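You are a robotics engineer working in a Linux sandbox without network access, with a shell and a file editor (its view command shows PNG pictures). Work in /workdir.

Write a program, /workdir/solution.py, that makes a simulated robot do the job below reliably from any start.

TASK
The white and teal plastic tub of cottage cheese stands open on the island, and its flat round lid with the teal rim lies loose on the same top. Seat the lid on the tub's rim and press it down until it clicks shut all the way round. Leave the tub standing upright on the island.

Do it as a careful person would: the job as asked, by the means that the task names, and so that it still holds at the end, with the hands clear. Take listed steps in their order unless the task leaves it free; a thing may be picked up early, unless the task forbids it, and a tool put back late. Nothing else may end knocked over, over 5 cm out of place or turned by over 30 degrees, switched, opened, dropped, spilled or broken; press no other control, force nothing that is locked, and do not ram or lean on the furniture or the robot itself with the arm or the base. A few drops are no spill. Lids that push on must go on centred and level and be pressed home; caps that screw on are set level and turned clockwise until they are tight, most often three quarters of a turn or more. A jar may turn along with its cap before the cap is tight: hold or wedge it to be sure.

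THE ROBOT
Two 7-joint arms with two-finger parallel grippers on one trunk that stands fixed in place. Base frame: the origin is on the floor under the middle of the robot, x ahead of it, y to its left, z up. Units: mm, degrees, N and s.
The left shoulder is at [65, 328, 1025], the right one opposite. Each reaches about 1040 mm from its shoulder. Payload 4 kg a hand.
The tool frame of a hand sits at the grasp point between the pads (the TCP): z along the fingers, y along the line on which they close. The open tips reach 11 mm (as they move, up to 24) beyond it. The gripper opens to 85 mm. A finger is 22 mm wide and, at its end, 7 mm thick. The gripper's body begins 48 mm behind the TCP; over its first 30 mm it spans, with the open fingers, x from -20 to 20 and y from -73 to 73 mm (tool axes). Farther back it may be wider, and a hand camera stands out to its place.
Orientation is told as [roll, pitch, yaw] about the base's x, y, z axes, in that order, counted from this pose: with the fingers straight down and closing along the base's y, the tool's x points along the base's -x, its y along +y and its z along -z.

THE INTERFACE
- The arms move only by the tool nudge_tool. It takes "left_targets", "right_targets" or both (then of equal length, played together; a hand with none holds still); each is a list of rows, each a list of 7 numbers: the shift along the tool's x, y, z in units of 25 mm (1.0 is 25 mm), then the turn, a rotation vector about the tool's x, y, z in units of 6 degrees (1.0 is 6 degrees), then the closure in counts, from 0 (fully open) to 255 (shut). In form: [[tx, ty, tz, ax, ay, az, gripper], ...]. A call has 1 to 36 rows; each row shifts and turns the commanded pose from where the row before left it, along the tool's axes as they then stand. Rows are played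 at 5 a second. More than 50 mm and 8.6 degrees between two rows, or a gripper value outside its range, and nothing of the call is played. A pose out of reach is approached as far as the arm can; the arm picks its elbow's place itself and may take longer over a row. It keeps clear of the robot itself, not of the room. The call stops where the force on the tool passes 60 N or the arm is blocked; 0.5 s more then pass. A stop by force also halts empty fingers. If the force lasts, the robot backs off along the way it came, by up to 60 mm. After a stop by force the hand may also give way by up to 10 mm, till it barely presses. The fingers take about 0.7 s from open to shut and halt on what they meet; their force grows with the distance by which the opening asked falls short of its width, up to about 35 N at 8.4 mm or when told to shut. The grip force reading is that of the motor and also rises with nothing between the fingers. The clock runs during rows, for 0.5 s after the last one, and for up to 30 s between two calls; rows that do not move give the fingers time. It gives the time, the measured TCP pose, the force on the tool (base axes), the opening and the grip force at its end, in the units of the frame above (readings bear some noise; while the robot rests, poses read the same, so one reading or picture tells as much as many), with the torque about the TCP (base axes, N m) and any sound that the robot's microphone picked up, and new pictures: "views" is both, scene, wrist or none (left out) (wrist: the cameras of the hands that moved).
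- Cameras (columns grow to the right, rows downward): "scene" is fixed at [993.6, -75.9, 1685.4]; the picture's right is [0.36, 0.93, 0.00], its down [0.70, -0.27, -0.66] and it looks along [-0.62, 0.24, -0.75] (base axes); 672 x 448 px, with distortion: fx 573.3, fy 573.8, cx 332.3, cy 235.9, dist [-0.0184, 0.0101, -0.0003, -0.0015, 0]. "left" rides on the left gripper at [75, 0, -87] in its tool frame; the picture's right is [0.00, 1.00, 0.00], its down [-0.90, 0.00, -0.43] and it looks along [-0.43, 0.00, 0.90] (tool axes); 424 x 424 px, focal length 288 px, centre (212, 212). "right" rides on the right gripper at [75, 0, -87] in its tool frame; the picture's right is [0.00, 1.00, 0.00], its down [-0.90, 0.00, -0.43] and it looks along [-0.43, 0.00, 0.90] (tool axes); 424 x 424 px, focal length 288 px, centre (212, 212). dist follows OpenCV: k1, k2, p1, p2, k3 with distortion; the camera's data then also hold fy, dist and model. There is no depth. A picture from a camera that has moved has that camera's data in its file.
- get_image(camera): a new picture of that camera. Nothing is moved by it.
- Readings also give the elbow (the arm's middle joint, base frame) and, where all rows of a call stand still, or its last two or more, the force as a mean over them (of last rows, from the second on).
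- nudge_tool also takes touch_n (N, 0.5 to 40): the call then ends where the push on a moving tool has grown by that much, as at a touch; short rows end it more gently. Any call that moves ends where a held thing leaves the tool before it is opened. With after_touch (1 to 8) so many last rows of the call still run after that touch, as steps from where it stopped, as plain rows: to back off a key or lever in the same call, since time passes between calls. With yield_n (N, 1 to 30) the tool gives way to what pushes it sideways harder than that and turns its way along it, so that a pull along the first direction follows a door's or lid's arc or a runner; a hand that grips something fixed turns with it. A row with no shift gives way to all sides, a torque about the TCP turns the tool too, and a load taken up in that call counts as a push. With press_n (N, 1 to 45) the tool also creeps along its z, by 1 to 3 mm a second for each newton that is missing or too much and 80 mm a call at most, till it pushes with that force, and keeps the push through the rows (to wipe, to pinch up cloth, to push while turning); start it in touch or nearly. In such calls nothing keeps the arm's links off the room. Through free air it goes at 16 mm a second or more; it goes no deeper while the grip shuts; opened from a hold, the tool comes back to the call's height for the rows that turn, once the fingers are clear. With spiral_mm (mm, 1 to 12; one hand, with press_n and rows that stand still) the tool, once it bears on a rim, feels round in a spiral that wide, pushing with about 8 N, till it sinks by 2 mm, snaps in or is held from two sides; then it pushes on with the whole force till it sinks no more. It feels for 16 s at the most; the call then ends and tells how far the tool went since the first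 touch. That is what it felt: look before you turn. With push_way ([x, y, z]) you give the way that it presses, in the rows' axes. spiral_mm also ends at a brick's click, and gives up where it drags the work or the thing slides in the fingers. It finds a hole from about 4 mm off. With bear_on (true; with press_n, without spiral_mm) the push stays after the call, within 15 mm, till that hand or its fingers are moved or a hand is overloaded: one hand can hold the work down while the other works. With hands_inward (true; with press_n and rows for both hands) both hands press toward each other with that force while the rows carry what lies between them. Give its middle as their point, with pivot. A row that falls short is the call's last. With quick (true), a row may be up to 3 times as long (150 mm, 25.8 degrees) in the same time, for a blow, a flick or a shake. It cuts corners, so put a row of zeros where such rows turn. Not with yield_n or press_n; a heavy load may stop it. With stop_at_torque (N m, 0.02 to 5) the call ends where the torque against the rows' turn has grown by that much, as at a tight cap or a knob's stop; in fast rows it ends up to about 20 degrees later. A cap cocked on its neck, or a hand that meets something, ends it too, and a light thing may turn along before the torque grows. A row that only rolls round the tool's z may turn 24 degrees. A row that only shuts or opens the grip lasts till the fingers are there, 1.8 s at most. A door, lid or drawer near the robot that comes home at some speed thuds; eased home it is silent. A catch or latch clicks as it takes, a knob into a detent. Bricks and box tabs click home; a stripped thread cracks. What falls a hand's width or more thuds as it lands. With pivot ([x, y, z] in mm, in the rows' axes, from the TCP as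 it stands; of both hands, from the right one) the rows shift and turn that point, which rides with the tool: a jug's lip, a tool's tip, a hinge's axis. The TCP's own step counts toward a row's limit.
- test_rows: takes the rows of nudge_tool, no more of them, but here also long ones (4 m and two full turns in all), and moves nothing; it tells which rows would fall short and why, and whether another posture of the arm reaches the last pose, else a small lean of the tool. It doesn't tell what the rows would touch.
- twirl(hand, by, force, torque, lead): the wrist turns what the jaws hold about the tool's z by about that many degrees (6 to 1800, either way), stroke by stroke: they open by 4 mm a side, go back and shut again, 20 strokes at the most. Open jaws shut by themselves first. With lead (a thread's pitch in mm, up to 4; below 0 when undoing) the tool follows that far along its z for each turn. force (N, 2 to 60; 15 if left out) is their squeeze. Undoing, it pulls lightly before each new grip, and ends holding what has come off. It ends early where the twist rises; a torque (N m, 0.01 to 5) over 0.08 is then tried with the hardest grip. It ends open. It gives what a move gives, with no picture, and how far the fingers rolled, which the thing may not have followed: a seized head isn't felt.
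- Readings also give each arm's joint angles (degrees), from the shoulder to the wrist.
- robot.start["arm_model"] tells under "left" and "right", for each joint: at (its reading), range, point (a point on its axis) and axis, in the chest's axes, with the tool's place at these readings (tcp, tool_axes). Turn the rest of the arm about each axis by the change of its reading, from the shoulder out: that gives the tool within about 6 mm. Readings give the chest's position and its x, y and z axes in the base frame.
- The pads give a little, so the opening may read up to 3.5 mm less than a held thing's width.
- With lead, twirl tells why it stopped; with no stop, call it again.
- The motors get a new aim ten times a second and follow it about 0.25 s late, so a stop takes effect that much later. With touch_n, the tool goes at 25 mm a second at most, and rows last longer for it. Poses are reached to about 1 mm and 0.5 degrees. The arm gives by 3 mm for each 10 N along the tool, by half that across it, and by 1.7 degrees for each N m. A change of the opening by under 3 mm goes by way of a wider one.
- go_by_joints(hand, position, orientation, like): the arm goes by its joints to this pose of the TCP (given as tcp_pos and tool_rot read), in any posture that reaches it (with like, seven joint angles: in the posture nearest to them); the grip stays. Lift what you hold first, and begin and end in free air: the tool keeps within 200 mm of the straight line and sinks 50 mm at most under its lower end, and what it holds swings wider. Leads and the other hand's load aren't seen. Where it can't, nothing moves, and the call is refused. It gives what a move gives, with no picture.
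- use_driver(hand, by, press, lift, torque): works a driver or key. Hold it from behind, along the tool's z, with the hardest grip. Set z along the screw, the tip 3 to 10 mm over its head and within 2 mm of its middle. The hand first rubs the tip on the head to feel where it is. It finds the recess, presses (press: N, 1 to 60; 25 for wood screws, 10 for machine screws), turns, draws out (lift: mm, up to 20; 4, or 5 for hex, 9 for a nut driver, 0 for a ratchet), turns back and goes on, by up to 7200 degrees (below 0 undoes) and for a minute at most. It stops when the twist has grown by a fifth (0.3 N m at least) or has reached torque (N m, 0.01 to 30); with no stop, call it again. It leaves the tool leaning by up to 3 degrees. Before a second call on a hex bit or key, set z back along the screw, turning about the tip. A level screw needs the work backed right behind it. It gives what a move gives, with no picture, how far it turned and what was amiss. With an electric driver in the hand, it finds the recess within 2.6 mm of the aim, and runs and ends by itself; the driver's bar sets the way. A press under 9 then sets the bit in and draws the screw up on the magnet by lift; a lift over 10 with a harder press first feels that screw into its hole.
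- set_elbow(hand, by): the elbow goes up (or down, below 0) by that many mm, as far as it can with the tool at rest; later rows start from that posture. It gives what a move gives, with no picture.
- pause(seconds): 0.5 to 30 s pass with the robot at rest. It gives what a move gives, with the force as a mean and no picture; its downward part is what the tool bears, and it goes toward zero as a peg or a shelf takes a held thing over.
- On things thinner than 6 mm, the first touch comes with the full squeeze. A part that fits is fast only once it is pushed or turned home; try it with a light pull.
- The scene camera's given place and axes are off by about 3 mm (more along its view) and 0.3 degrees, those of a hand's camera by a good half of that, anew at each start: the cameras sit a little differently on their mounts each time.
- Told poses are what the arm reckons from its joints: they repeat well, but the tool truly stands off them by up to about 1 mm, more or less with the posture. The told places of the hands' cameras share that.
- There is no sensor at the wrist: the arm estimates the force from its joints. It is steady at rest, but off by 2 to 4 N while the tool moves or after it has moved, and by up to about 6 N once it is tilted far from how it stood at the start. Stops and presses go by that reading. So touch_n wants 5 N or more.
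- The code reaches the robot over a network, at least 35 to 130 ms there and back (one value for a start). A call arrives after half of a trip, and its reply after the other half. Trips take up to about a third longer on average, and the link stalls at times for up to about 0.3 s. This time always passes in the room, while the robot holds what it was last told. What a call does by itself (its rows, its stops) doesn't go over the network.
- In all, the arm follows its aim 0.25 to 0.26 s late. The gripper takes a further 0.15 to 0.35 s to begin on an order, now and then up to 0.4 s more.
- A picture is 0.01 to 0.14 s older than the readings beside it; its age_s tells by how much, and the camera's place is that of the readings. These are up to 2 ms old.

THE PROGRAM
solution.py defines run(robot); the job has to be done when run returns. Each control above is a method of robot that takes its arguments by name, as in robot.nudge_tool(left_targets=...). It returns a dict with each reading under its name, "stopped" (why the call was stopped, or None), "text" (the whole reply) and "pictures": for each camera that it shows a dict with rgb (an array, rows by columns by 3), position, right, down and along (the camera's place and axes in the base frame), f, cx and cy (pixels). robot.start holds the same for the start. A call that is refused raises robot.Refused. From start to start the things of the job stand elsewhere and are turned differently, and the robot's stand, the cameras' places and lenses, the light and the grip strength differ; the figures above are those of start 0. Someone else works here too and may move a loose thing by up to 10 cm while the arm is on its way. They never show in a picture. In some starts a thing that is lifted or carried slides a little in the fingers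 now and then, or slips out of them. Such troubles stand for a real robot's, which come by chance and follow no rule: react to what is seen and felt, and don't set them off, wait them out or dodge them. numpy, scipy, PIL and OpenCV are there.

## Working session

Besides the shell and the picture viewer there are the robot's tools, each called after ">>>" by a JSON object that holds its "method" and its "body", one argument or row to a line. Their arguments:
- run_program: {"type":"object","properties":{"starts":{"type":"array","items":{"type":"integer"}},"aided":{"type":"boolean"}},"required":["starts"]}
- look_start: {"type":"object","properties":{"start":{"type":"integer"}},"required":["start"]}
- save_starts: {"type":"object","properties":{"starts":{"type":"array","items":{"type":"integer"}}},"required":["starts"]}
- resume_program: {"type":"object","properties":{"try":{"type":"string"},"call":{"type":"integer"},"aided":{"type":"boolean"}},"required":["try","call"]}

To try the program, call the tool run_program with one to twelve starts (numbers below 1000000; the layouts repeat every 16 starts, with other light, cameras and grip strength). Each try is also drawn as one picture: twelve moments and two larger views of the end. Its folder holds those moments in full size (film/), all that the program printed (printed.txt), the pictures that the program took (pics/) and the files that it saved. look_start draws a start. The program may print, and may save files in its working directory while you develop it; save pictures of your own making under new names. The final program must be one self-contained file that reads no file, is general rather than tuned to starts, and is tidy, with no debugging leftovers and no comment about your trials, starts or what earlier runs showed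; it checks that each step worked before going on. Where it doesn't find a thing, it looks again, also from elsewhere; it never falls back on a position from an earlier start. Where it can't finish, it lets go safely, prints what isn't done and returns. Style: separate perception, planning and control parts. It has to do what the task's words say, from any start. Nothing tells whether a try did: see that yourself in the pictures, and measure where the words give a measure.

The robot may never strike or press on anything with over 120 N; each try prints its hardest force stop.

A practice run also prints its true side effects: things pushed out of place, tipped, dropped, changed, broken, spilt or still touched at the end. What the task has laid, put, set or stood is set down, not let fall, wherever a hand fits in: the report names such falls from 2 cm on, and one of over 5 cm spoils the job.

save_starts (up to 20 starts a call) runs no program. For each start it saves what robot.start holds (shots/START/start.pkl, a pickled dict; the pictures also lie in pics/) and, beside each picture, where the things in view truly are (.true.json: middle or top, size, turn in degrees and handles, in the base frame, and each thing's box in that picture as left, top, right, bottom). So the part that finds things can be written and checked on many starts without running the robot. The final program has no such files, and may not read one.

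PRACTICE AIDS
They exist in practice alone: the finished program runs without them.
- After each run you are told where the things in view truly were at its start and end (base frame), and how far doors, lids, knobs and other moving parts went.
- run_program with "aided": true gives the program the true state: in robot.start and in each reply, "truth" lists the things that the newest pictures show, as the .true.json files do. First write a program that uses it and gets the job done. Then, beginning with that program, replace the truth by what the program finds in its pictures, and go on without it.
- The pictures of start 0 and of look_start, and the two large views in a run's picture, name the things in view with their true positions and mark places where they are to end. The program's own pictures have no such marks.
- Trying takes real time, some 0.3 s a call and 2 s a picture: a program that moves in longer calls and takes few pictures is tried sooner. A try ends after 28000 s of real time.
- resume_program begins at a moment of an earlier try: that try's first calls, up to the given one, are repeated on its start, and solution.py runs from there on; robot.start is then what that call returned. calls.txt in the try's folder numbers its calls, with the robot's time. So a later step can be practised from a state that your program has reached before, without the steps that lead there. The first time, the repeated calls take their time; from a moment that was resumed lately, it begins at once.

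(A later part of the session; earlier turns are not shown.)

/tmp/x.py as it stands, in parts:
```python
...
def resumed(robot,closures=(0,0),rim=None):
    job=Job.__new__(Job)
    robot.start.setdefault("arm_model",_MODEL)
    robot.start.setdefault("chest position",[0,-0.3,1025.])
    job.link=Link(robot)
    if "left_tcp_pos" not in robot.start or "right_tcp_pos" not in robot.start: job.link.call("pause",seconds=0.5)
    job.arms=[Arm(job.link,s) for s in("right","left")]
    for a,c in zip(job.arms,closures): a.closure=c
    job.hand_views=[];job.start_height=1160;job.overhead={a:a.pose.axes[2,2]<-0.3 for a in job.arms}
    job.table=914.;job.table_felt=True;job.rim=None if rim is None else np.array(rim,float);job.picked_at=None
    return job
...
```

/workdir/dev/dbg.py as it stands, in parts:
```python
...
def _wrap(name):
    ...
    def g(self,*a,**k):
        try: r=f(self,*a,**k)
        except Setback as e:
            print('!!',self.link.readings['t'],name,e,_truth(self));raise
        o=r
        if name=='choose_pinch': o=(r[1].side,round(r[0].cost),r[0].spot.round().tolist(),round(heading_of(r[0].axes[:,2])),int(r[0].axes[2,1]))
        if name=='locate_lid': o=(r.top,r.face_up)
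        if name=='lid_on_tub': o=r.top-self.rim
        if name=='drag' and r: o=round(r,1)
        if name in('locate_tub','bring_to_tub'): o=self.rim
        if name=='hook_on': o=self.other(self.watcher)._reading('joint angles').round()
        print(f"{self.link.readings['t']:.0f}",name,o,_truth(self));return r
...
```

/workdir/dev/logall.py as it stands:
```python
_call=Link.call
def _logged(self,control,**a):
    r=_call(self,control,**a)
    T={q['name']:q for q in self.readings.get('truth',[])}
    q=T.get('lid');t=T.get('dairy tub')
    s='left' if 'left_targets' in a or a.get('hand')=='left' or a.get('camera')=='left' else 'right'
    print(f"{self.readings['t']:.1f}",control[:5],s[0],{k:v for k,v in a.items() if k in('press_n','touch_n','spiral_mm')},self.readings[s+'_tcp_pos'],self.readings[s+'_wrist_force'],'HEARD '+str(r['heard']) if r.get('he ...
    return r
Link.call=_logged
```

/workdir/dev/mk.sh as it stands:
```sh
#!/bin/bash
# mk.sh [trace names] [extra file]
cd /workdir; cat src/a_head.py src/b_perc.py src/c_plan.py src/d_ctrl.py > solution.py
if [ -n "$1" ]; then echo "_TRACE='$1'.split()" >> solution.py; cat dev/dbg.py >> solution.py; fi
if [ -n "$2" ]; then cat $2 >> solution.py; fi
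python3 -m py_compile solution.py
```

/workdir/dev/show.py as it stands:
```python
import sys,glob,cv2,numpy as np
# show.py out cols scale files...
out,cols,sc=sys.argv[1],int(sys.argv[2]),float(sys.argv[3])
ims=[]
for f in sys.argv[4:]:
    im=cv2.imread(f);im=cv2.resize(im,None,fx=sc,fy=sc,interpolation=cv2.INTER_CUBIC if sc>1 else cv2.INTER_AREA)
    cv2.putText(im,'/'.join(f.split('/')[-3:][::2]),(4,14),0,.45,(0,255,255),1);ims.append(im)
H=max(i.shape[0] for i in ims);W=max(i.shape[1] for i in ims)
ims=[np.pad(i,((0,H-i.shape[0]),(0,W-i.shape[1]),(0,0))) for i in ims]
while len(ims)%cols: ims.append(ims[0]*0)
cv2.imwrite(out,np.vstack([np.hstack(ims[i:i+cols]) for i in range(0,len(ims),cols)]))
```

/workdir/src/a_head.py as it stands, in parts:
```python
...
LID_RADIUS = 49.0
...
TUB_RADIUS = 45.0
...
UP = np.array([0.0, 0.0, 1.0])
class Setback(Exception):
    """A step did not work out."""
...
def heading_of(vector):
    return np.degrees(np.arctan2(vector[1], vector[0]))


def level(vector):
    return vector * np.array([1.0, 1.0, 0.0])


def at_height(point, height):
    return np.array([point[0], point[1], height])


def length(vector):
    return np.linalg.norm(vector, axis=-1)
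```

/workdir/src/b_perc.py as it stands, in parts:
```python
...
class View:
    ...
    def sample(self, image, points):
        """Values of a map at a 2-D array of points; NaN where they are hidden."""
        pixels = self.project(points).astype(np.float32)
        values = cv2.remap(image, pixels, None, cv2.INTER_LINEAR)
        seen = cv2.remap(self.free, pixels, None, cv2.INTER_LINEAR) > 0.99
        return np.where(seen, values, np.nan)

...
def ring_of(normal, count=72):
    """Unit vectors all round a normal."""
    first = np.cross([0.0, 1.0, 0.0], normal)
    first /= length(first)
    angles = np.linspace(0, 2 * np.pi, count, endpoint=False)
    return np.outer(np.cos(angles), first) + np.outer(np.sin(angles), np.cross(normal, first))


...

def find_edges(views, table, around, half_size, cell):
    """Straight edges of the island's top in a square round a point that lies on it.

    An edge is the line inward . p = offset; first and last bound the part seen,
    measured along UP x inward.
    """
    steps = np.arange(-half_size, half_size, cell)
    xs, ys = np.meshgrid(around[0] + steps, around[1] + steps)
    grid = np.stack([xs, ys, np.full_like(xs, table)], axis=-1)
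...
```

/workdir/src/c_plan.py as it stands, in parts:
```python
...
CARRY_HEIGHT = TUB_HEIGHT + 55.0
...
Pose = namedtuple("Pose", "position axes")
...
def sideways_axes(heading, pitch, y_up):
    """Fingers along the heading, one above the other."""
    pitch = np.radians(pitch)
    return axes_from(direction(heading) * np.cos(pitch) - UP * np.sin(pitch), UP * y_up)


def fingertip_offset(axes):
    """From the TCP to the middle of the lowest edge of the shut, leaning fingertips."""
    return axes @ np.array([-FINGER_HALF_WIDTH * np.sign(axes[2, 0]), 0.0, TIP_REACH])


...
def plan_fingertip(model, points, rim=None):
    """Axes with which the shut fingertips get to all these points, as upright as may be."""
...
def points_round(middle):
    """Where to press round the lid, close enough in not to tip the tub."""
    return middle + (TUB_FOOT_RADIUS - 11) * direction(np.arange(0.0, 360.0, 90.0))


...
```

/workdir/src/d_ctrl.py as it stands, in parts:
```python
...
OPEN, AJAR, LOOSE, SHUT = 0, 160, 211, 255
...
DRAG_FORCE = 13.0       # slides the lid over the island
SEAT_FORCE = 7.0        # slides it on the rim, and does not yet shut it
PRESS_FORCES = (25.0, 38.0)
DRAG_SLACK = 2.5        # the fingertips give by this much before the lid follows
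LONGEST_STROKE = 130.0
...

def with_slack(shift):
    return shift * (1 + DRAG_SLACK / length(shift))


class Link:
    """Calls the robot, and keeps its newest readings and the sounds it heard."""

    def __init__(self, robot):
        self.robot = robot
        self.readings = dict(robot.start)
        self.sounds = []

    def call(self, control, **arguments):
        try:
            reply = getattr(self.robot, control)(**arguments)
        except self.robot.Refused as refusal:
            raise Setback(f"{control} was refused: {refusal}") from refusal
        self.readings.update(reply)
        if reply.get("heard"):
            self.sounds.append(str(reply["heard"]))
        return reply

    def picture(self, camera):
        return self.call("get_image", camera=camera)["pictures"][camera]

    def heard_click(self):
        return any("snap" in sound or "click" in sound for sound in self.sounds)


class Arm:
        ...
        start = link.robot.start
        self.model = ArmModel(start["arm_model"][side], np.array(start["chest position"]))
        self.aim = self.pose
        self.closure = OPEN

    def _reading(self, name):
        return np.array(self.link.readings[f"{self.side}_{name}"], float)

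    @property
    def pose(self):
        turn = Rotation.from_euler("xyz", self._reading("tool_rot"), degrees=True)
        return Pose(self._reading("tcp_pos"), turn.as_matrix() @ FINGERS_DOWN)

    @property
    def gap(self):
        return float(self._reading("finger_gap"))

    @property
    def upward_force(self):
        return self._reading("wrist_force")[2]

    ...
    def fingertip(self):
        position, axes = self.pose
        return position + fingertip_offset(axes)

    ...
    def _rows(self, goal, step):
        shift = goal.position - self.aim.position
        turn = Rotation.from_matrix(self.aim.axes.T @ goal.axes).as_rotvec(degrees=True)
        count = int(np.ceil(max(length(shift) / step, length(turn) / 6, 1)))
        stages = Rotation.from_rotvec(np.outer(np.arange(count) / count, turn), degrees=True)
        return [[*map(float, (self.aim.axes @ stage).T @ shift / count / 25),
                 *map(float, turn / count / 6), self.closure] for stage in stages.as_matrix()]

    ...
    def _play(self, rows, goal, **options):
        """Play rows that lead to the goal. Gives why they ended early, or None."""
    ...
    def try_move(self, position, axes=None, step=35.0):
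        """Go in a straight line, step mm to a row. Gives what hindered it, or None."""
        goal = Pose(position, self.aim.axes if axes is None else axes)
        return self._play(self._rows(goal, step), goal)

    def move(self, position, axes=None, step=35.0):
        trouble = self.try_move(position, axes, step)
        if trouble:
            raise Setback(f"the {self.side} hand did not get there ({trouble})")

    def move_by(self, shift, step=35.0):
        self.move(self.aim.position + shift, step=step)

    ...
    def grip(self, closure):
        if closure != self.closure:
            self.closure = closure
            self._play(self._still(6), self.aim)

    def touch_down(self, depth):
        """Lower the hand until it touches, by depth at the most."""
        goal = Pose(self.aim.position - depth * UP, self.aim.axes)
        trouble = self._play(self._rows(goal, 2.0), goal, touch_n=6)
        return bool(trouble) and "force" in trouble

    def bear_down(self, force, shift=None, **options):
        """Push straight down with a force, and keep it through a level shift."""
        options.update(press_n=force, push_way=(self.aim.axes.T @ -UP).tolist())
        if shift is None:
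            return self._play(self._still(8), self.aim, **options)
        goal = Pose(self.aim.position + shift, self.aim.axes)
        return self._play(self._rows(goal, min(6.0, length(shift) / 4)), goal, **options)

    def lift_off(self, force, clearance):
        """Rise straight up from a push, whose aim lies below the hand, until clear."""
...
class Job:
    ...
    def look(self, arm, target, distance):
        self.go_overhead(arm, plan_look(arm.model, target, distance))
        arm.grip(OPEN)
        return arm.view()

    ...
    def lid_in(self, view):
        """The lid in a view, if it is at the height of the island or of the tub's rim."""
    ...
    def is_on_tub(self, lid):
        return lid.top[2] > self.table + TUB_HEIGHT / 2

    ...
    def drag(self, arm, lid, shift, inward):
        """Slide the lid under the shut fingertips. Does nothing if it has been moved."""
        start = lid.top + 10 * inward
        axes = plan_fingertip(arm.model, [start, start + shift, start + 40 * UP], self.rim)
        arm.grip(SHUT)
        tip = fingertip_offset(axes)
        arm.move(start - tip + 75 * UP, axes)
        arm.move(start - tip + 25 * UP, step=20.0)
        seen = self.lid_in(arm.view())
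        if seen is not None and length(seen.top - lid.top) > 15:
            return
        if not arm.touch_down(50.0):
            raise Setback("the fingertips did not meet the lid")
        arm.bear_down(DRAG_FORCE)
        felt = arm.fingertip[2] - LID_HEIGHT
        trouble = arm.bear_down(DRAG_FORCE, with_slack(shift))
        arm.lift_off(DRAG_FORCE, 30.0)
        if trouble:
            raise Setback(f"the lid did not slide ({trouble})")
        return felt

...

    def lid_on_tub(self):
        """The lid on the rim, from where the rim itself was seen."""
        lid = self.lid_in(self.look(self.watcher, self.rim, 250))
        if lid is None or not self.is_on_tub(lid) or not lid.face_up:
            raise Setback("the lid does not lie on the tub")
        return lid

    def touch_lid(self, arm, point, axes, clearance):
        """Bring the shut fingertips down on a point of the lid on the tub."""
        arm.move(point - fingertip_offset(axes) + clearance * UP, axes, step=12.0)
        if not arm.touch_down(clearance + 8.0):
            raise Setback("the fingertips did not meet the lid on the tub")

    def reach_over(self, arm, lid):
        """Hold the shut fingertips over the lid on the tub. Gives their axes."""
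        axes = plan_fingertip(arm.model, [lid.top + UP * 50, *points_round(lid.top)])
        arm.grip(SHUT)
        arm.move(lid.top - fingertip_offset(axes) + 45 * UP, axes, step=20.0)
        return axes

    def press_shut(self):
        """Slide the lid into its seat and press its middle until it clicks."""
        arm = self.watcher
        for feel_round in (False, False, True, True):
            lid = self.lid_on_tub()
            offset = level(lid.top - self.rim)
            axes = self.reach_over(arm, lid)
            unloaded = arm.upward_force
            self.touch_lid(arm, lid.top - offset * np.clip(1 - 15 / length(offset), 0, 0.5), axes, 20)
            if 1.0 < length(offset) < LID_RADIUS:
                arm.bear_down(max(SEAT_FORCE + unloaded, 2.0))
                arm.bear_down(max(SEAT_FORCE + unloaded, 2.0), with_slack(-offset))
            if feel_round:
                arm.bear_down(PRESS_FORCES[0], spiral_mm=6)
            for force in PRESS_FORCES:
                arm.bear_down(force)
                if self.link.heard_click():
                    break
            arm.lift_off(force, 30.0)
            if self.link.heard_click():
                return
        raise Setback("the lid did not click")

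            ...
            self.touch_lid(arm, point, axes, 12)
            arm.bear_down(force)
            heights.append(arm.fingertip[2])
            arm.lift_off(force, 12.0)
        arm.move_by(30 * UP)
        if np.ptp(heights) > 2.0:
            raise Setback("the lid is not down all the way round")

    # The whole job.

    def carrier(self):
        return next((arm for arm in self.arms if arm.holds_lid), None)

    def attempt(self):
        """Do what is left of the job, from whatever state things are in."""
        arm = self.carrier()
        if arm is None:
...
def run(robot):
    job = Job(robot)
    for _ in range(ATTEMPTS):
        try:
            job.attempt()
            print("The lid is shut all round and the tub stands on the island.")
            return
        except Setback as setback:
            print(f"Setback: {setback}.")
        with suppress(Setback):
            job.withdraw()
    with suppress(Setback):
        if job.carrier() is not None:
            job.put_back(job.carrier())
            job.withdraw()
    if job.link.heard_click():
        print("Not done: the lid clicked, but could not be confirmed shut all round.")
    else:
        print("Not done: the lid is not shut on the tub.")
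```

```bash
cd /workdir && cat $(ls -d runs/*_start0 | tail -1)/printed.txt | grep -v get_i | cut -c1-190
```

```text
138.9 nudge l {'press_n': 5} [712.7, 250.6, 1054.4] [0.2, -0.9, 4.3]  ([708.0, 247.0, 1023.0], 0, [1019.0, 1028.0]) ([708.0, 247.0], 0) 
   heard snap 139.9 {}
139.9 nudge l {} [712.3, 250.3, 1061.6] [1.6, -0.1, 0.3] HEARD snap ([708.0, 247.0, 1023.0], 0, [1019.0, 1028.0]) ([708.0, 247.0], 0) 
142.2 nudge l {'press_n': 5} [712.6, 250.2, 1054.6] [0.2, -0.5, 4.8]  ([708.0, 247.0, 1023.0], 0, [1019.0, 1028.0]) ([708.0, 247.0], 0) 
144.4 nudge l {'press_n': 20} [712.4, 250.2, 1054.3] [-2.8, -0.2, 20.0]  ([708.0, 247.0, 1023.0], 0, [1019.0, 1028.0]) ([709.0, 247.0], 0) 
146.6 nudge l {'press_n': 40} [712.2, 250.2, 1054.1] [-7.7, -1.5, 41.0]  ([708.0, 247.0, 1023.0], 0, [1019.0, 1028.0]) ([709.0, 247.0], 0) 
```

```bash
cd /workdir && python3 - <<'E'
s=open('src/d_ctrl.py').read()
old=s[s.index('    def touch_down(self'):s.index('    def bear_down(self')]
s=s.replace(old,'''    def touch_down(self, depth):
        """Lower the hand by depth at the most. Gives whether it met something."""
        goal = Pose(self.aim.position - depth * UP, self.aim.axes)
        trouble = self._play(self._rows(goal, 2.0), goal, touch_n=6)
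        self.aim = self.pose
        return "force" in trouble if trouble else self.aim.position[2] > goal.position[2] + 4

''')
s=s.replace('''SEAT_FORCE = 7.0        # slides it on the rim, and does not yet shut it
PRESS_FORCES = (25.0, 38.0)
''','''SHIFT_FORCE = 7.0       # slides it over the rim, and cannot tip the tub
PRESS_FORCE = 24.0
HARD_PRESS_FORCE = 38.0
''')
old=s[s.index('    def lid_on_tub(self'):s.index('    # The whole job.')]
s=s.replace(old,'''    def lid_on_tub(self):
        """The middle of the lid's top, seen from where the rim was seen."""
        view = self.look(self.watcher, self.rim, 250)
        lid = self.lid_in(view)
        if lid is None or not self.is_on_tub(lid) or not lid.face_up:
            raise Setback("the lid does not lie on the tub")
        if length(level(lid.top - self.rim)) > 12 and not rim_shows(view, self.rim, lid.top):
            self.rim = at_height(lid.top, self.rim[2])
        return lid.top

    def reach_over(self, top):
        """Hold the shut fingertips over the lid on the tub. Gives the TCP's offset from them."""
        arm = self.watcher
        axes = plan_fingertip(arm.model, [top + UP * 50, *points_round(top)])
        arm.grip(SHUT)
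        arm.move(top - fingertip_offset(axes) + 25 * UP, axes, step=20.0)
        seen = self.lid_in(arm.view())
        if seen is not None and length(seen.top - top) > 15:
            raise Setback("the tub is no longer where it was")
        return -fingertip_offset(axes)

    def press_at(self, point):
        """Press on the lid with a force that only grows, so that it goes right home."""
        arm = self.watcher
        arm.move(point - fingertip_offset(arm.aim.axes) + 10 * UP, step=15.0)
        arm.try_move(arm.aim.position - 12.5 * UP, step=2.5)
        arm.bear_down(PRESS_FORCE)
        if abs(arm.fingertip[2] - point[2]) > 9:
            raise Setback("the fingertips did not meet the lid on the tub")

    def shift_on_rim(self, shift):
        """Slide a lid that lies well off the middle most of the way there."""
        arm = self.watcher
        if not arm.touch_down(45.0):
            raise Setback("the fingertips did not meet the lid on the tub")
        arm.bear_down(SHIFT_FORCE)
        arm.bear_down(SHIFT_FORCE, shift * (1 - 4 / length(shift)))
        arm.lift_off(SHIFT_FORCE, 30.0)

    def press_shut(self):
        """Press the lid's middle, and slide it into its seat, until it clicks."""
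        arm = self.watcher
        for tries in range(5):
            top = self.lid_on_tub()
            shift = level(self.rim - top)
            self.reach_over(top)
            if length(shift) > 12:
                self.shift_on_rim(shift)
                continue
            self.press_at(top)
            if not self.link.clicked and length(shift) > 0.8:
                arm.bear_down(PRESS_FORCE, with_slack(shift))
                arm.bear_down(PRESS_FORCE)
            if not self.link.clicked and tries > 0:
                arm.bear_down(PRESS_FORCE, spiral_mm=6)
            if not self.link.clicked:
                arm.bear_down(HARD_PRESS_FORCE)
            arm.lift_off(PRESS_FORCE, 30.0)
            if self.link.clicked:
                return
        raise Setback("the lid did not click")

    def press_round(self):
        """Press the lid all the way round, and feel that it is level."""
        arm = self.watcher
        top = self.lid_on_tub()
        self.reach_over(top)
        heights = []
        for point in points_round(top):
            self.press_at(point)
            heights.append(arm.fingertip[2])
            arm.lift_off(PRESS_FORCE, 12.0)
        arm.move_by(30 * UP)
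        if np.ptp(heights) > 2.0:
            raise Setback("the lid is not down all the way round")

''')
s=s.replace('''        """Hold the shut fingertips over the lid on the tub. Gives the TCP's offset from them."""''','''        """Hold the shut fingertips over the lid on the tub."""''').replace('''        return -fingertip_offset(axes)
''','')
s=s.replace('self.link.heard_click()','self.link.clicked').replace('job.link.heard_click()','job.link.clicked')
s=s.replace('''        self.sounds = []
''','''        self.clicked = False
''').replace('''        if reply.get("heard"):
            self.sounds.append(str(reply["heard"]))
''','''        self.clicked |= any(sound in str(reply.get("heard")) for sound in ("snap", "click"))
''').replace('''
    def heard_click(self):
        return any("snap" in sound or "click" in sound for sound in self.sounds)
''','').replace('keeps its newest readings and the sounds it heard','keeps its newest readings and whether a click was heard')
s=s.replace('''    @property
    def upward_force(self):
        return self._reading("wrist_force")[2]

''','')
s=s.replace("if not arm.touch_down(50.0):","if not arm.touch_down(60.0):")
open('src/d_ctrl.py','w').write(s)
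p=open('src/b_perc.py').read()
p=p.replace('''def find_edges(''','''def rim_shows(view, rim, lid_top):
    """Whether the part of the tub's rim that a lid off the middle leaves bare is there."""
    points = rim + (TUB_RADIUS - 3) * ring_of(UP)
    bare = points[length(level(points - lid_top)) > LID_RADIUS + 2]
    return len(bare) > 0 and (view.sample(view.light, bare[None]) > 1.1).mean() > 0.6


def find_edges(''')
open('src/b_perc.py','w').write(p)
d=open('dev/dbg.py').read().replace("o=r.top-self.rim","o=r-self.rim").replace("        if name=='drag'","        if name=='press_at': o=(round(self.watcher.fingertip[2],1),self.watcher._reading('wrist_force'))\n        if name=='drag'")
open('dev/dbg.py','w').write(d)
E
sed -i 's/job.picked_at=None/job.picked_at=None;job.watcher=job.arms[1];job.survey=[]/' dev/resume.py
echo 'locate_lid choose_pinch drag slide_to_edge locate_tub pick_up bring_to_tub label_error hook_on lid_on_tub press_at press_shut' > dev/trace
cat > dev/x12.py <<'E'
def run(robot):
    job=resumed(robot,(LOOSE,OPEN),[708.1,250.6,1023.3])
    job.press_shut();job.press_round();job.lid_on_tub()
E
cat dev/resume.py dev/logall.py dev/x12.py > /tmp/x.py; dev/mk.sh "$(cat dev/trace)" /tmp/x.py
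```

```text
(no output)
```

>>> {"method": "resume_program", "body": {
  "try": "runs/014_start0",
  "call": 60,
  "aided": true
}}

```text
start 0: the program ran to its end; ended at 162 s after 38 calls; force stops 0; side effects: none; picture: runs/030_start0/film.png
truly, at the start (base frame, mm): dairy tub middle [709.0, 247.0, 969.0], turned 84.0 degrees; lid middle [643.0, -64.0, 919.0], turned -45.0 degrees
truly, at the end (base frame, mm): dairy tub middle [709.0, 247.0, 969.0], turned 84.0 degrees; lid middle [709.0, 247.0, 1022.0], turned -51.0 degrees
47.0, 1022.0], 0, [1017.0, 1027.0]) ([709.0, 247.0], 0) 
139.0 nudge l {} [713.8, 273.0, 1063.3] [-0.2, -0.5, -0.7]  ([709.0, 247.0, 1022.0], 0, [1017.0, 1027.0]) ([709.0, 247.0], 0) 
140.6 nudge l {} [714.0, 272.8, 1053.5] [0.5, 0.3, 2.3]  ([709.0, 247.0, 1022.0], 0, [1017.0, 1027.0]) ([709.0, 247.0], 0) 
142.7 nudge l {'press_n': 24.0} [713.8, 272.9, 1053.1] [-2.3, 1.4, 23.5]  ([709.0, 247.0, 1022.0], 0, [1017.0, 1027.0]) ([709.0, 247.0], 0) 
143 press_at (np.float64(1027.0), array([-2.3,  1.4, 23.5])) tub[709, 247, 969]t0 lid[709, 247, 1022]t0
144.1 nudge l {} [713.8, 272.9, 1070.3] [0.2, 0.1, -0.8]  ([709.0, 247.0, 1022.0], 0, [1017.0, 1027.0]) ([709.0, 247.0], 0) 
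145.3 nudge l {} [690.5, 248.0, 1064.4] [2.1, -1.6, -1.6]  ([709.0, 247.0, 1022.0], 0, [1017.0, 1027.0]) ([709.0, 247.0], 0) 
146.9 nudge l {} [690.6, 248.7, 1053.5] [1.4, -0.8, 2.5]  ([709.0, 247.0, 1022.0], 0, [1017.0, 1027.0]) ([709.0, 247.0], 0) 
149.1 nudge l {'press_n': 24.0} [690.2, 248.7, 1053.0] [-4.9, 0.4, 24.6]  ([709.0, 247.0, 1022.0], 0, [1017.0, 1027.0]) ([709.0, 247.0], 0) 
149 press_at (np.float64(1026.9), array([-4.9,  0.4, 24.6])) tub[709, 247, 969]t0 lid[709, 247, 1022]t0
150.4 nudge l {} [690.3, 248.1, 1069.4] [1.4, -0.9, -1.1]  ([709.0, 247.0, 1022.0], 0, [1017.0, 1027.0]) ([709.0, 247.0], 0) 
151.6 nudge l {} [714.7, 224.9, 1063.9] [0.5, -0.6, -1.1]  ([709.0, 247.0, 1022.0], 0, [1017.0, 1027.0]) ([709.0, 247.0], 0) 
153.2 nudge l {} [715.0, 224.4, 1053.5] [0.6, -1.2, 1.5]  ([709.0, 247.0, 1022.0], 0, [1017.0, 1027.0]) ([709.0, 247.0], 0) 
155.4 nudge l {'press_n': 24.0} [714.7, 224.4, 1053.0] [-1.7, 0.5, 24.4]  ([709.0, 247.0, 1022.0], 0, [1017.0, 1027.0]) ([709.0, 247.0], 0) 
155 press_at (np.float64(1026.9), array([-1.7,  0.5, 24.4])) tub[709, 247, 969]t0 lid[709, 247, 1022]t0
156.8 nudge l {} [714.8, 224.8, 1069.8] [-1.7, -1.2, -3.2]  ([709.0, 247.0, 1022.0], 0, [1017.0, 1027.0]) ([709.0, 247.0], 0) 
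157.7 nudge l {} [714.4, 225.0, 1100.0] [1.0, -0.7, -0.3]  ([709.0, 247.0, 1022.0], 0, [1017.0, 1027.0]) ([709.0, 247.0], 0) 
159.0 nudge l {} [679.8, 253.9, 1162.7] [0.7, -0.2, -1.8]  ([709.0, 247.0, 1022.0], 0, [1017.0, 1027.0]) ([709.0, 247.0], 0) 
161.8 nudge l {} [679.9, 253.9, 1162.3] [0.7, 0.5, -0.3]  ([709.0, 247.0, 1022.0], 0, [1017.0, 1027.0]) ([709.0, 247.0], 0) 
161.8 get_i l {} [679.9, 253.9, 1162.3] [0.7, 0.5, -0.3]  ([709.0, 247.0, 1022.0], 0, [1017.0, 1027.0]) ([709.0, 247.0], 0) 
162 lid_on_tub [ 0.7 -0.5  4.5] tub[709, 247, 969]t0 lid[709, 247, 1022]t0
```

```bash
cd /workdir && cat $(ls -d runs/*_start0 | tail -1)/printed.txt | grep -v get_i | cut -c1-170 | head -32
```

```text
104.8 nudge l {} [678.5, 253.0, 1161.6] [-0.2, -1.3, -1.4]  ([710.0, 250.0, 1026.0], 4, [1017.0, 1035.0]) ([709.0, 247.0], 0) 
105 lid_on_tub [2.1 1.6 4.5] tub[709, 247, 969]t0 lid[710, 250, 1026]t4
107.7 nudge l {} [678.5, 253.0, 1161.5] [0.1, -0.8, -2.2]  ([710.0, 250.0, 1026.0], 4, [1017.0, 1035.0]) ([709.0, 247.0], 0) 
109.4 nudge l {} [715.2, 251.2, 1077.4] [0.5, -0.3, 0.2]  ([710.0, 250.0, 1026.0], 4, [1017.0, 1035.0]) ([709.0, 247.0], 0) 
110.3 nudge l {} [715.0, 251.3, 1064.1] [-0.2, -0.7, -1.6]  ([710.0, 250.0, 1026.0], 4, [1017.0, 1035.0]) ([709.0, 247.0], 0) 
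111.9 nudge l {} [715.5, 251.2, 1056.8] [-0.7, 0.1, 7.4]  ([711.0, 250.0, 1026.0], 4, [1017.0, 1035.0]) ([709.0, 247.0], 0) 
114.1 nudge l {'press_n': 24.0} [715.6, 251.4, 1055.8] [-3.9, -0.9, 23.9]  ([711.0, 250.0, 1025.0], 5, [1015.0, 1035.0]) ([709.0, 247.0], 0) 
114 press_at (np.float64(1029.7), array([-3.9, -0.9, 23.9])) tub[709, 247, 969]t0 lid[711, 250, 1025]t5
115.5 nudge l {'press_n': 24.0} [715.0, 251.0, 1056.0] [3.9, 2.0, 23.6]  ([711.0, 250.0, 1025.0], 5, [1016.0, 1035.0]) ([709.0, 247.0], 0) 
117.6 nudge l {'press_n': 24.0} [714.9, 250.6, 1056.0] [1.2, 2.1, 24.1]  ([710.0, 249.0, 1025.0], 5, [1016.0, 1035.0]) ([709.0, 247.0], 0) 
   heard snap 119.8 {'press_n': 38.0}
119.8 nudge l {'press_n': 38.0} [713.6, 249.4, 1052.9] [-3.5, 3.5, 37.9] HEARD snap ([709.0, 247.0, 1022.0], 0, [1017.0, 1027.0]) ([709.0, 247.0], 0) 
121.6 nudge l {} [711.1, 247.5, 1075.4] [0.1, -1.9, -1.7]  ([709.0, 247.0, 1022.0], 0, [1017.0, 1027.0]) ([709.0, 247.0], 0) 
122 press_shut None tub[709, 247, 969]t0 lid[709, 247, 1022]t0
122.9 nudge l {} [678.4, 253.5, 1161.6] [2.0, -1.8, 1.3]  ([709.0, 247.0, 1022.0], 0, [1017.0, 1027.0]) ([709.0, 247.0], 0) 
125.5 nudge l {} [678.2, 253.4, 1162.0] [1.1, -1.6, 0.1]  ([709.0, 247.0, 1022.0], 0, [1017.0, 1027.0]) ([709.0, 247.0], 0) 
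126 lid_on_tub [ 0.2 -0.7  4.5] tub[709, 247, 969]t0 lid[709, 247, 1022]t0
128.4 nudge l {} [678.2, 253.4, 1162.0] [0.7, -1.5, -0.4]  ([709.0, 247.0, 1022.0], 0, [1017.0, 1027.0]) ([709.0, 247.0], 0) 
130.1 nudge l {} [713.2, 248.6, 1078.6] [0.7, -1.1, 0.3]  ([709.0, 247.0, 1022.0], 0, [1017.0, 1027.0]) ([709.0, 247.0], 0) 
131.9 nudge l {} [737.3, 248.9, 1064.1] [-1.5, 0.7, -1.8]  ([709.0, 247.0, 1022.0], 0, [1017.0, 1027.0]) ([709.0, 247.0], 0) 
133.5 nudge l {} [737.2, 248.7, 1053.7] [0.4, -1.6, 1.3]  ([709.0, 247.0, 1022.0], 0, [1017.0, 1027.0]) ([709.0, 247.0], 0) 
135.7 nudge l {'press_n': 24.0} [737.0, 248.8, 1053.2] [-1.8, 0.7, 24.6]  ([709.0, 247.0, 1022.0], 0, [1017.0, 1027.0]) ([709.0, 247.0], 0) 
136 press_at (np.float64(1027.1), array([-1.8,  0.7, 24.6])) tub[709, 247, 969]t0 lid[709, 247, 1022]t0
137.1 nudge l {} [736.9, 248.9, 1068.3] [2.5, -0.9, -2.9]  ([709.0, 247.0, 1022.0], 0, [1017.0, 1027.0]) ([709.0, 247.0], 0) 
139.0 nudge l {} [713.8, 273.0, 1063.3] [-0.2, -0.5, -0.7]  ([709.0, 247.0, 1022.0], 0, [1017.0, 1027.0]) ([709.0, 247.0], 0) 
140.6 nudge l {} [714.0, 272.8, 1053.5] [0.5, 0.3, 2.3]  ([709.0, 247.0, 1022.0], 0, [1017.0, 1027.0]) ([709.0, 247.0], 0) 
142.7 nudge l {'press_n': 24.0} [713.8, 272.9, 1053.1] [-2.3, 1.4, 23.5]  ([709.0, 247.0, 1022.0], 0, [1017.0, 1027.0]) ([709.0, 247.0], 0) 
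143 press_at (np.float64(1027.0), array([-2.3,  1.4, 23.5])) tub[709, 247, 969]t0 lid[709, 247, 1022]t0
144.1 nudge l {} [713.8, 272.9, 1070.3] [0.2, 0.1, -0.8]  ([709.0, 247.0, 1022.0], 0, [1017.0, 1027.0]) ([709.0, 247.0], 0) 
145.3 nudge l {} [690.5, 248.0, 1064.4] [2.1, -1.6, -1.6]  ([709.0, 247.0, 1022.0], 0, [1017.0, 1027.0]) ([709.0, 247.0], 0) 
146.9 nudge l {} [690.6, 248.7, 1053.5] [1.4, -0.8, 2.5]  ([709.0, 247.0, 1022.0], 0, [1017.0, 1027.0]) ([709.0, 247.0], 0) 
149.1 nudge l {'press_n': 24.0} [690.2, 248.7, 1053.0] [-4.9, 0.4, 24.6]  ([709.0, 247.0, 1022.0], 0, [1017.0, 1027.0]) ([709.0, 247.0], 0) 
```

```bash
cd /workdir && python3 - <<'E'
s=open('src/d_ctrl.py').read()
s=s.replace('''PRESS_FORCE = 24.0
''','''SEAT_FORCE = 12.0       # slides it the last bit, into its seat
PRESS_FORCE = 24.0
''')
s=s.replace('''    def press_shut(self):''','''    def slide_into_seat(self, shift):
        """Work a lid that rides on the rim over to the middle, without letting up."""
        arm, way = self.watcher, shift / length(shift)
        arm.bear_down(SEAT_FORCE)
        start = arm.pose.position
        for _ in range(int(length(shift) / 2) + 5):
            arm.bear_down(SEAT_FORCE, 2 * way)
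            if self.link.clicked or (arm.pose.position - start) @ way > length(shift):
                break
        arm.bear_down(PRESS_FORCE)

    def press_shut(self):''')
s=s.replace('''                arm.bear_down(PRESS_FORCE, with_slack(shift))
                arm.bear_down(PRESS_FORCE)
''','''                self.slide_into_seat(shift)
''')
s=s.replace('''def with_slack(shift):
    return shift * (1 + DRAG_SLACK / length(shift))


''','').replace('with_slack(shift)','shift * (1 + DRAG_SLACK / length(shift))').replace('DRAG_SLACK = 2.5 ','DRAG_SLACK = 7.0 ')
open('src/d_ctrl.py','w').write(s)
E
sed -i 's/ press_at//' dev/trace; dev/mk.sh "$(cat dev/trace)"
```

```text
(no output)
```

>>> {"method": "run_program", "body": {
  "starts": [3,4,5,6,7,9],
  "aided": true
}}

```text
start 3: the program ran to its end; ended at 132 s after 80 calls; force stops 0; side effects: none; picture: runs/031_start3/film.png
truly, at the start (base frame, mm): dairy tub middle [545.0, 59.0, 969.0], turned -99.0 degrees; lid middle [679.0, -99.0, 919.0], turned -45.0 degrees
truly, at the end (base frame, mm): dairy tub middle [546.0, 59.0, 969.0], turned -99.0 degrees; lid middle [546.0, 59.0, 1022.0], turned -28.0 degrees
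truly, parts that move: island cupboard right door turns from 0 (shut) to 95 (open) degrees: 0 at the start, 0 to 0 on the way, 0 at the end
17 locate_lid (array([675.8, -98.9, 925.9]), True) tub[545, 59, 969]t0 lid[679, -99, 919]t0
17 choose_pinch ('right', 67, [629.0, -146.0, 921.0], 45, 1) tub[545, 59, 969]t0 lid[679, -99, 919]t0
36 drag 913.1 tub[545, 59, 969]t0 lid[638, -141, 919]t0
40 slide_to_edge (array([ 635.3, -141.1,  917.9]), True) tub[545, 59, 969]t0 lid[638, -141, 919]t0
57 locate_tub [ 545.5   60.2 1022.4] tub[545, 59, 969]t0 lid[638, -141, 919]t0
67 pick_up None tub[545, 59, 969]t0 lid[666, -112, 1071]t8
68 bring_to_tub [ 545.6   60.3 1022.4] tub[545, 59, 969]t0 lid[608, -35, 1060]t18
71 label_error [ -1.2  -1.3 -14.1] tub[545, 59, 969]t0 lid[548, 65, 1051]t18
72 label_error [-0.3  0.1  0.5] tub[545, 59, 969]t0 lid[547, 63, 1036]t18
82 hook_on [ -8.  26. -10. 133.  69. -68.  73.] tub[545, 59, 969]t0 lid[545, 59, 1023]t0
83 lid_on_tub [0.4 0.1 4.5] tub[545, 59, 969]t0 lid[545, 59, 1023]t0
   heard snap 92.2 {'press_n': 24.0}
94 press_shut None tub[545, 59, 969]t0 lid[545, 59, 1022]t0
98 lid_on_tub [ 0.3 -0.2  4.5] tub[545, 59, 969]t0 lid[545, 59, 1022]t0
132 lid_on_tub [ 0.3 -0.3  4.5] tub[546, 59, 969]t0 lid[546, 59, 1022]t0
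The lid is shut all round and the tub stands on the island.

start 4: the program ran to its end; ended at 136 s after 81 calls; force stops 0; side effects: none; picture: runs/031_start4/film.png
truly, at the start (base frame, mm): dairy tub middle [774.0, 223.0, 969.0], turned -83.0 degrees; lid middle [679.0, -169.0, 919.0], turned -45.0 degrees
truly, at the end (base frame, mm): dairy tub middle [776.0, 222.0, 969.0], turned -79.0 degrees; lid middle [776.0, 222.0, 1022.0], turned -53.0 degrees; large paddle board middle [1008.0, 556.0, 922.0], turned -99.0 degrees
truly, parts that move: island cupboard right door turns from 0 (shut) to 95 (open) degrees: 0 at the start, 0 to 0 on the way, 0 at the end
18 locate_lid (array([ 678.7, -166.3,  922.4]), True) tub[774, 223, 969]t0 lid[679, -169, 919]t0
18 choose_pinch ('right', 65, [633.0, -213.0, 918.0], 46, 1) tub[774, 223, 969]t0 lid[679, -169, 919]t0
36 drag 913.0 tub[774, 223, 969]t0 lid[638, -212, 919]t0
40 slide_to_edge (array([ 638.2, -208.5,  917.8]), True) tub[774, 223, 969]t0 lid[638, -212, 919]t0
56 locate_tub [ 775.1  223.5 1022.3] tub[774, 223, 969]t0 lid[638, -212, 919]t0
66 pick_up None tub[774, 223, 969]t0 lid[665, -184, 1066]t15
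69 bring_to_tub [ 775.3  224.  1022.3] tub[774, 223, 969]t0 lid[746, 109, 1057]t26
71 label_error [  2.5   7.8 -19. ] tub[774, 223, 969]t0 lid[777, 219, 1049]t26
74 label_error [-5.8 -4.2  1.9] tub[776, 223, 969]t0 lid[783, 230, 1038]t14
76 label_error [-0.  -0.1  0.6] tub[776, 223, 969]t0 lid[777, 226, 1040]t14
85 hook_on [ 35.  40.  -4. 100.  -2. -41.  94.] tub[776, 223, 969]t0 lid[776, 223, 1023]t0
86 lid_on_tub [ 1.5 -0.4  4.5] tub[776, 223, 969]t0 lid[776, 223, 1023]t0
   heard snap 95.0 {'press_n': 24.0}
97 press_shut None tub[776, 223, 969]t0 lid[776, 223, 1022]t0
101 lid_on_tub [ 1.7 -0.5  4.5] tub[776, 223, 969]t0 lid[776, 223, 1022]t0
136 lid_on_tub [ 2.  -0.9  4.5] tub[776, 222, 969]t0 lid[776, 222, 1022]t0
The lid is shut all round and the tub stands on the island.

start 5: the program ran to its end; ended at 147 s after 86 calls; force stops 0; side effects: none; picture: runs/031_start5/film.png
truly, at the start (base frame, mm): dairy tub middle [637.0, 131.0, 969.0], turned -118.0 degrees; lid middle [714.0, -134.0, 919.0], turned -45.0 degrees
truly, at the end (base frame, mm): dairy tub middle [638.0, 131.0, 969.0], turned -118.0 degrees; lid middle [638.0, 131.0, 1022.0], turned -47.0 degrees
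truly, parts that move: island cupboard right door turns from 0 (shut) to 95 (open) degrees: 0 at the start, 0 to 0 on the way, 0 at the end
18 locate_lid (array([ 716.9, -134.7,  923.7]), True) tub[637, 131, 969]t0 lid[714, -134, 919]t0
18 choose_pinch ('right', 66, [671.0, -182.0, 919.0], 45, 1) tub[637, 131, 969]t0 lid[714, -134, 919]t0
36 drag 913.3 tub[637, 131, 969]t0 lid[673, -177, 919]t0
41 slide_to_edge (array([ 676.2, -177.3,  918. ]), True) tub[637, 131, 969]t0 lid[673, -177, 919]t0
57 locate_tub [ 636.   128.4 1022.6] tub[637, 131, 969]t0 lid[673, -177, 919]t0
68 pick_up None tub[637, 131, 969]t0 lid[701, -148, 1076]t1
70 bring_to_tub [ 636.1  128.9 1022.6] tub[637, 131, 969]t0 lid[663, 21, 1066]t11
73 label_error [  2.8   1.4 -15.4] tub[637, 131, 969]t0 lid[637, 132, 1057]t11
74 label_error [ 0.7 -0.3 -0. ] tub[637, 131, 969]t0 lid[639, 134, 1041]t11
83 hook_on [ 31.  28.  -9. 131.  -0. -58.  94.] tub[637, 131, 969]t0 lid[642, 135, 1026]t6
84 lid_on_tub [4.9 3.  4.5] tub[637, 131, 969]t0 lid[642, 135, 1026]t6
   heard snap 103.3 {'press_n': 12.0}
107 press_shut None tub[637, 131, 969]t0 lid[637, 131, 1022]t0
112 lid_on_tub [ 0.7 -0.3  4.5] tub[637, 131, 969]t0 lid[637, 131, 1022]t0
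147 lid_on_tub [ 0.8 -0.7  4.5] tub[638, 131, 969]t0 lid[638, 131, 1022]t0
The lid is shut all round and the tub stands on the island.

start 6: the program ran to its end; ended at 137 s after 83 calls; force stops 0; side effects: none; picture: runs/031_start6/film.png
truly, at the start (base frame, mm): dairy tub middle [544.0, 95.0, 969.0], turned -35.0 degrees; lid middle [679.0, -170.0, 919.0], turned -45.0 degrees
truly, at the end (base frame, mm): dairy tub middle [545.0, 95.0, 969.0], turned -35.0 degrees; lid middle [545.0, 95.0, 1022.0], turned -30.0 degrees
truly, parts that move: island cupboard right door turns from 0 (shut) to 95 (open) degrees: 0 at the start, 0 to 0 on the way, 0 at the end
18 locate_lid (array([ 680.1, -171.3,  920.4]), True) tub[544, 95, 969]t0 lid[679, -170, 919]t0
18 choose_pinch ('right', 64, [635.0, -217.0, 916.0], 45, 1) tub[544, 95, 969]t0 lid[679, -170, 919]t0
36 drag 913.3 tub[544, 95, 969]t0 lid[637, -211, 919]t0
40 slide_to_edge (array([ 638.7, -212.9,  918.1]), True) tub[544, 95, 969]t0 lid[637, -211, 919]t0
58 locate_tub [ 543.7   93.3 1022.6] tub[544, 95, 969]t0 lid[637, -211, 919]t0
67 pick_up None tub[544, 95, 969]t0 lid[666, -183, 1077]t1
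70 bring_to_tub [ 543.7   93.4 1022.6] tub[544, 95, 969]t0 lid[586, -9, 1067]t11
72 label_error [  2.3   0.3 -15.8] tub[544, 95, 969]t0 lid[544, 97, 1058]t11
74 label_error [-0.4  0.4 -0.2] tub[544, 95, 969]t0 lid[547, 98, 1042]t11
85 hook_on [ -3.  27. -15. 135.  56. -64.  78.] tub[545, 95, 969]t0 lid[545, 97, 1026]t4
86 lid_on_tub [0.3 1.9 4.5] tub[545, 95, 969]t0 lid[545, 97, 1026]t4
   heard snap 95.4 {'press_n': 24.0}
97 press_shut None tub[545, 95, 969]t0 lid[545, 95, 1022]t0
102 lid_on_tub [ 0.1 -0.2  4.5] tub[545, 95, 969]t0 lid[545, 95, 1022]t0
136 lid_on_tub [ 0.4 -0.1  4.5] tub[545, 95, 969]t0 lid[545, 95, 1022]t0
The lid is shut all round and the tub stands on the island.

start 7: the program ran to its end; ended at 152 s after 90 calls; force stops 0; side effects: none; picture: runs/031_start7/film.png
truly, at the start (base frame, mm): dairy tub middle [737.0, 262.0, 969.0], turned -162.0 degrees
truly, at the end (base frame, mm): dairy tub middle [737.0, 262.0, 969.0], turned -162.0 degrees; lid middle [737.0, 262.0, 1022.0], turned -49.0 degrees
truly, parts that move: island cupboard right door turns from 0 (shut) to 95 (open) degrees: 0 at the start, 0 to 0 on the way, 0 at the end
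18 locate_lid (array([ 714.8, -134.1,  922.1]), True) tub[737, 262, 969]t0 lid[714, -134, 919]t0
18 choose_pinch ('right', 67, [667.0, -182.0, 917.0], 45, 1) tub[737, 262, 969]t0 lid[714, -134, 919]t0
36 drag 912.6 tub[737, 262, 969]t0 lid[674, -175, 919]t0
54 drag 912.5 tub[737, 262, 969]t0 lid[667, -181, 919]t0
58 slide_to_edge (array([ 667.5, -180.5,  917.4]), True) tub[737, 262, 969]t0 lid[667, -181, 919]t0
75 locate_tub [ 738.2  258.9 1021.9] tub[737, 262, 969]t0 lid[667, -181, 919]t0
86 pick_up None tub[737, 262, 969]t0 lid[695, -153, 1071]t9
89 bring_to_tub [ 738.3  259.1 1021.9] tub[737, 262, 969]t0 lid[729, 148, 1067]t13
91 label_error [ -2.4   2.4 -15.5] tub[737, 262, 969]t0 lid[742, 262, 1057]t13
92 label_error [-0.5 -0.5 -0.6] tub[737, 262, 969]t0 lid[740, 265, 1042]t12
101 hook_on [ 38.  40.  -4. 101.  -0. -42.  93.] tub[737, 262, 969]t0 lid[737, 262, 1023]t0
102 lid_on_tub [ 0.4 -0.4  4.5] tub[737, 262, 969]t0 lid[737, 262, 1023]t0
   heard snap 111.7 {'press_n': 24.0}
114 press_shut None tub[737, 262, 969]t0 lid[737, 262, 1022]t0
118 lid_on_tub [-0.2 -0.2  4.5] tub[737, 262, 969]t0 lid[737, 262, 1022]t0
152 lid_on_tub [ 0.1 -0.4  4.5] tub[737, 262, 969]t0 lid[737, 262, 1022]t0
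The lid is shut all round and the tub stands on the island.

start 9: the program ran to its end; ended at 155 s after 96 calls; force stops 0; side effects: none; picture: runs/031_start9/film.png
truly, at the start (base frame, mm): dairy tub middle [778.0, -21.0, 969.0], turned 123.0 degrees; lid middle [679.0, -99.0, 919.0], turned -45.0 degrees
truly, at the end (base frame, mm): dairy tub middle [778.0, -21.0, 969.0], turned 123.0 degrees; lid middle [778.0, -21.0, 1022.0], turned -66.0 degrees
truly, parts that move: island cupboard right door turns from 0 (shut) to 95 (open) degrees: 0 at the start, 0 to 0 on the way, 0 at the end
17 locate_lid (array([678.5, -99.4, 923.6]), True) tub[778, -21, 969]t0 lid[679, -99, 919]t0
17 choose_pinch ('right', 69, [630.0, -148.0, 919.0], 45, 1) tub[778, -21, 969]t0 lid[679, -99, 919]t0
35 drag 913.2 tub[778, -21, 969]t0 lid[639, -139, 919]t0
53 drag 913.2 tub[778, -21, 969]t0 lid[632, -147, 919]t0
57 slide_to_edge (array([ 631.6, -147.2,  917.9]), True) tub[778, -21, 969]t0 lid[632, -147, 919]t0
74 locate_tub [ 778.1  -24.2 1022.5] tub[778, -21, 969]t0 lid[632, -147, 919]t0
84 pick_up None tub[778, -21, 969]t0 lid[660, -119, 1076]t3
85 bring_to_tub [ 778.4  -23.7 1022.5] tub[778, -21, 969]t0 lid[701, -105, 1067]t13
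88 label_error [ -0.3   2.3 -17.1] tub[778, -21, 969]t0 lid[782, -22, 1058]t13
89 label_error [ 0.8  0.5 -0.7] tub[778, -21, 969]t0 lid[780, -20, 1041]t13
98 hook_on [ 24.  30.   2. 124.   2. -54.  88.] tub[778, -21, 969]t0 lid[780, -20, 1026]t4
98 lid_on_tub [2.8 0.  4.5] tub[778, -21, 969]t0 lid[780, -20, 1026]t4
   heard snap 113.9 {'press_n': 12.0}
118 press_shut None tub[778, -21, 969]t0 lid[778, -21, 1022]t0
122 lid_on_tub [-0.  -0.1  4.5] tub[778, -21, 969]t0 lid[778, -21, 1022]t0
155 lid_on_tub [ 0.1 -0.7  4.5] tub[778, -21, 969]t0 lid[778, -21, 1022]t0
The lid is shut all round and the tub stands on the island.
```

```bash
cd /workdir && awk '$2>52 && $2<78' runs/031_start4/calls.txt; cat > dev/x13.py <<'E'
def run(robot):
    job=resumed(robot,(AJAR,OPEN),[775.1,223.5,1022.3]);arm,helper=job.arms
    axes=sideways_axes(heading_of(arm.aim.axes[:,2]),0,1)
    def rep(): arm.view();print('     gap',arm.gap,job.link.readings['right_grip_force'],job.link.readings['right_tool_rot'])
    rep()
    arm.grip(SHUT);rep()
    arm.move_by(15 * UP + 5 * axes[:, 2], step=6.0);rep()
    arm.move_by(55 * UP + 35 * axes[:, 2], step=15.0);rep()
    arm.move(at_height(arm.aim.position, 914 + CARRY_HEIGHT), step=25.0);rep()
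    for k in range(3):
        job.link.call('pause',seconds=2);rep()
E
cat dev/resume.py dev/logall.py dev/x13.py > /tmp/x.py; dev/mk.sh "hook_on" /tmp/x.py
```

```text
25 53.2 s nudge_tool
26 56.0 s nudge_tool
27 56.1 s get_image
28 56.2 s get_image
29 57.8 s nudge_tool
30 59.4 s nudge_tool
31 61.6 s nudge_tool
32 62.8 s nudge_tool
33 64.4 s nudge_tool
34 65.8 s nudge_tool
35 69.0 s nudge_tool
36 69.0 s get_image
37 71.4 s nudge_tool
38 71.5 s get_image
39 73.9 s nudge_tool
40 74.0 s get_image
41 76.0 s nudge_tool
42 76.0 s get_image
43 77.7 s nudge_tool
```

>>> {"method": "resume_program", "body": {
  "try": "runs/031_start4",
  "call": 30,
  "aided": true
}}

```text
start 4: the program ran to its end; ended at 75 s after 15 calls; force stops 0; side effects: yoghurt tub/cap is still touched; picture: runs/032_start4/film.png
truly, at the start (base frame, mm): dairy tub middle [774.0, 223.0, 969.0], turned -83.0 degrees; lid middle [679.0, -169.0, 919.0], turned -45.0 degrees
truly, at the end (base frame, mm): dairy tub middle [774.0, 223.0, 969.0], turned -83.0 degrees; lid middle [664.0, -184.0, 1066.0], turned -45.0 degrees; large paddle board middle [1008.0, 556.0, 922.0], turned -99.0 degrees
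truly, parts that move: island cupboard right door turns from 0 (shut) to 95 (open) degrees: 0 at the start, 0 to 0 on the way, 0 at the end
59.4 get_i r {} [598.5, -250.0, 917.7] [2.5, 2.4, 2.5]  ([638.0, -212.0, 919.0], 0, [914.0, 923.0]) ([774.0, 223.0], 0) 
     gap 31.5 0.0 [90.1, 0.0, -44.3]
61.9 nudge r {} [598.5, -249.6, 918.4] [3.9, 2.8, 3.6]  ([638.0, -212.0, 919.0], 0, [914.0, 924.0]) ([774.0, 223.0], 0) 
61.9 get_i r {} [598.5, -249.6, 918.4] [3.9, 2.8, 3.6]  ([638.0, -212.0, 919.0], 0, [914.0, 924.0]) ([774.0, 223.0], 0) 
     gap 9.3 26.2 [90.4, 0.0, -44.7]
63.2 nudge r {} [601.4, -246.7, 932.7] [3.8, 1.8, 0.5]  ([641.0, -209.0, 932.0], 2, [926.0, 938.0]) ([774.0, 223.0], 0) 
63.2 get_i r {} [601.4, -246.7, 932.7] [3.8, 1.8, 0.5]  ([641.0, -209.0, 932.0], 2, [926.0, 938.0]) ([774.0, 223.0], 0) 
     gap 9.3 25.7 [90.0, -0.1, -44.7]
64.9 nudge r {} [625.5, -221.0, 988.5] [2.7, 1.8, 2.9]  ([665.0, -183.0, 988.0], 2, [982.0, 994.0]) ([774.0, 223.0], 0) 
64.9 get_i r {} [625.5, -221.0, 988.5] [2.7, 1.8, 2.9]  ([665.0, -183.0, 988.0], 2, [982.0, 994.0]) ([774.0, 223.0], 0) 
     gap 9.3 25.8 [90.1, -0.1, -44.7]
66.4 nudge r {} [625.7, -221.3, 1078.4] [3.2, 2.4, 1.6]  ([664.0, -184.0, 1067.0], 15, [1049.0, 1084.0]) ([774.0, 223.0], 0) 
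66.4 get_i r {} [625.7, -221.3, 1078.4] [3.2, 2.4, 1.6]  ([664.0, -184.0, 1066.0], 17, [1047.0, 1084.0]) ([774.0, 223.0], 0) 
     gap 9.9 0.4 [90.0, -0.1, -44.7]
69.1 pause r {} [625.6, -221.1, 1078.2] [3.6, 2.4, 1.6]  ([664.0, -184.0, 1066.0], 16, [1047.0, 1084.0]) ([774.0, 223.0], 0) 
69.1 get_i r {} [625.6, -221.1, 1078.2] [3.6, 2.4, 1.6]  ([664.0, -184.0, 1066.0], 16, [1047.0, 1084.0]) ([774.0, 223.0], 0) 
     gap 10.5 25.8 [90.1, 0.0, -44.7]
71.9 pause r {} [625.6, -221.1, 1078.2] [3.5, 2.5, 1.8]  ([664.0, -184.0, 1066.0], 16, [1047.0, 1084.0]) ([774.0, 223.0], 0) 
71.9 get_i r {} [625.6, -221.1, 1078.2] [3.5, 2.5, 1.8]  ([664.0, -184.0, 1066.0], 16, [1047.0, 1084.0]) ([774.0, 223.0], 0) 
     gap 10.5 25.7 [90.1, 0.0, -44.7]
74.6 pause r {} [625.6, -221.1, 1078.2] [3.0, 2.2, 2.0]  ([664.0, -184.0, 1066.0], 16, [1047.0, 1084.0]) ([774.0, 223.0], 0) 
74.6 get_i r {} [625.6, -221.1, 1078.2] [3.0, 2.2, 2.0]  ([664.0, -184.0, 1066.0], 16, [1047.0, 1084.0]) ([774.0, 223.0], 0) 
     gap 10.5 25.9 [90.1, 0.0, -44.7]
```

```bash
cd /workdir && d=$(ls -d runs/*_start4 | tail -1); python3 dev/show.py /tmp/m1.png 3 1.2 $(ls $d/pics/*right.png | tail -8 | head -6)
```

```text
(no output)
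```

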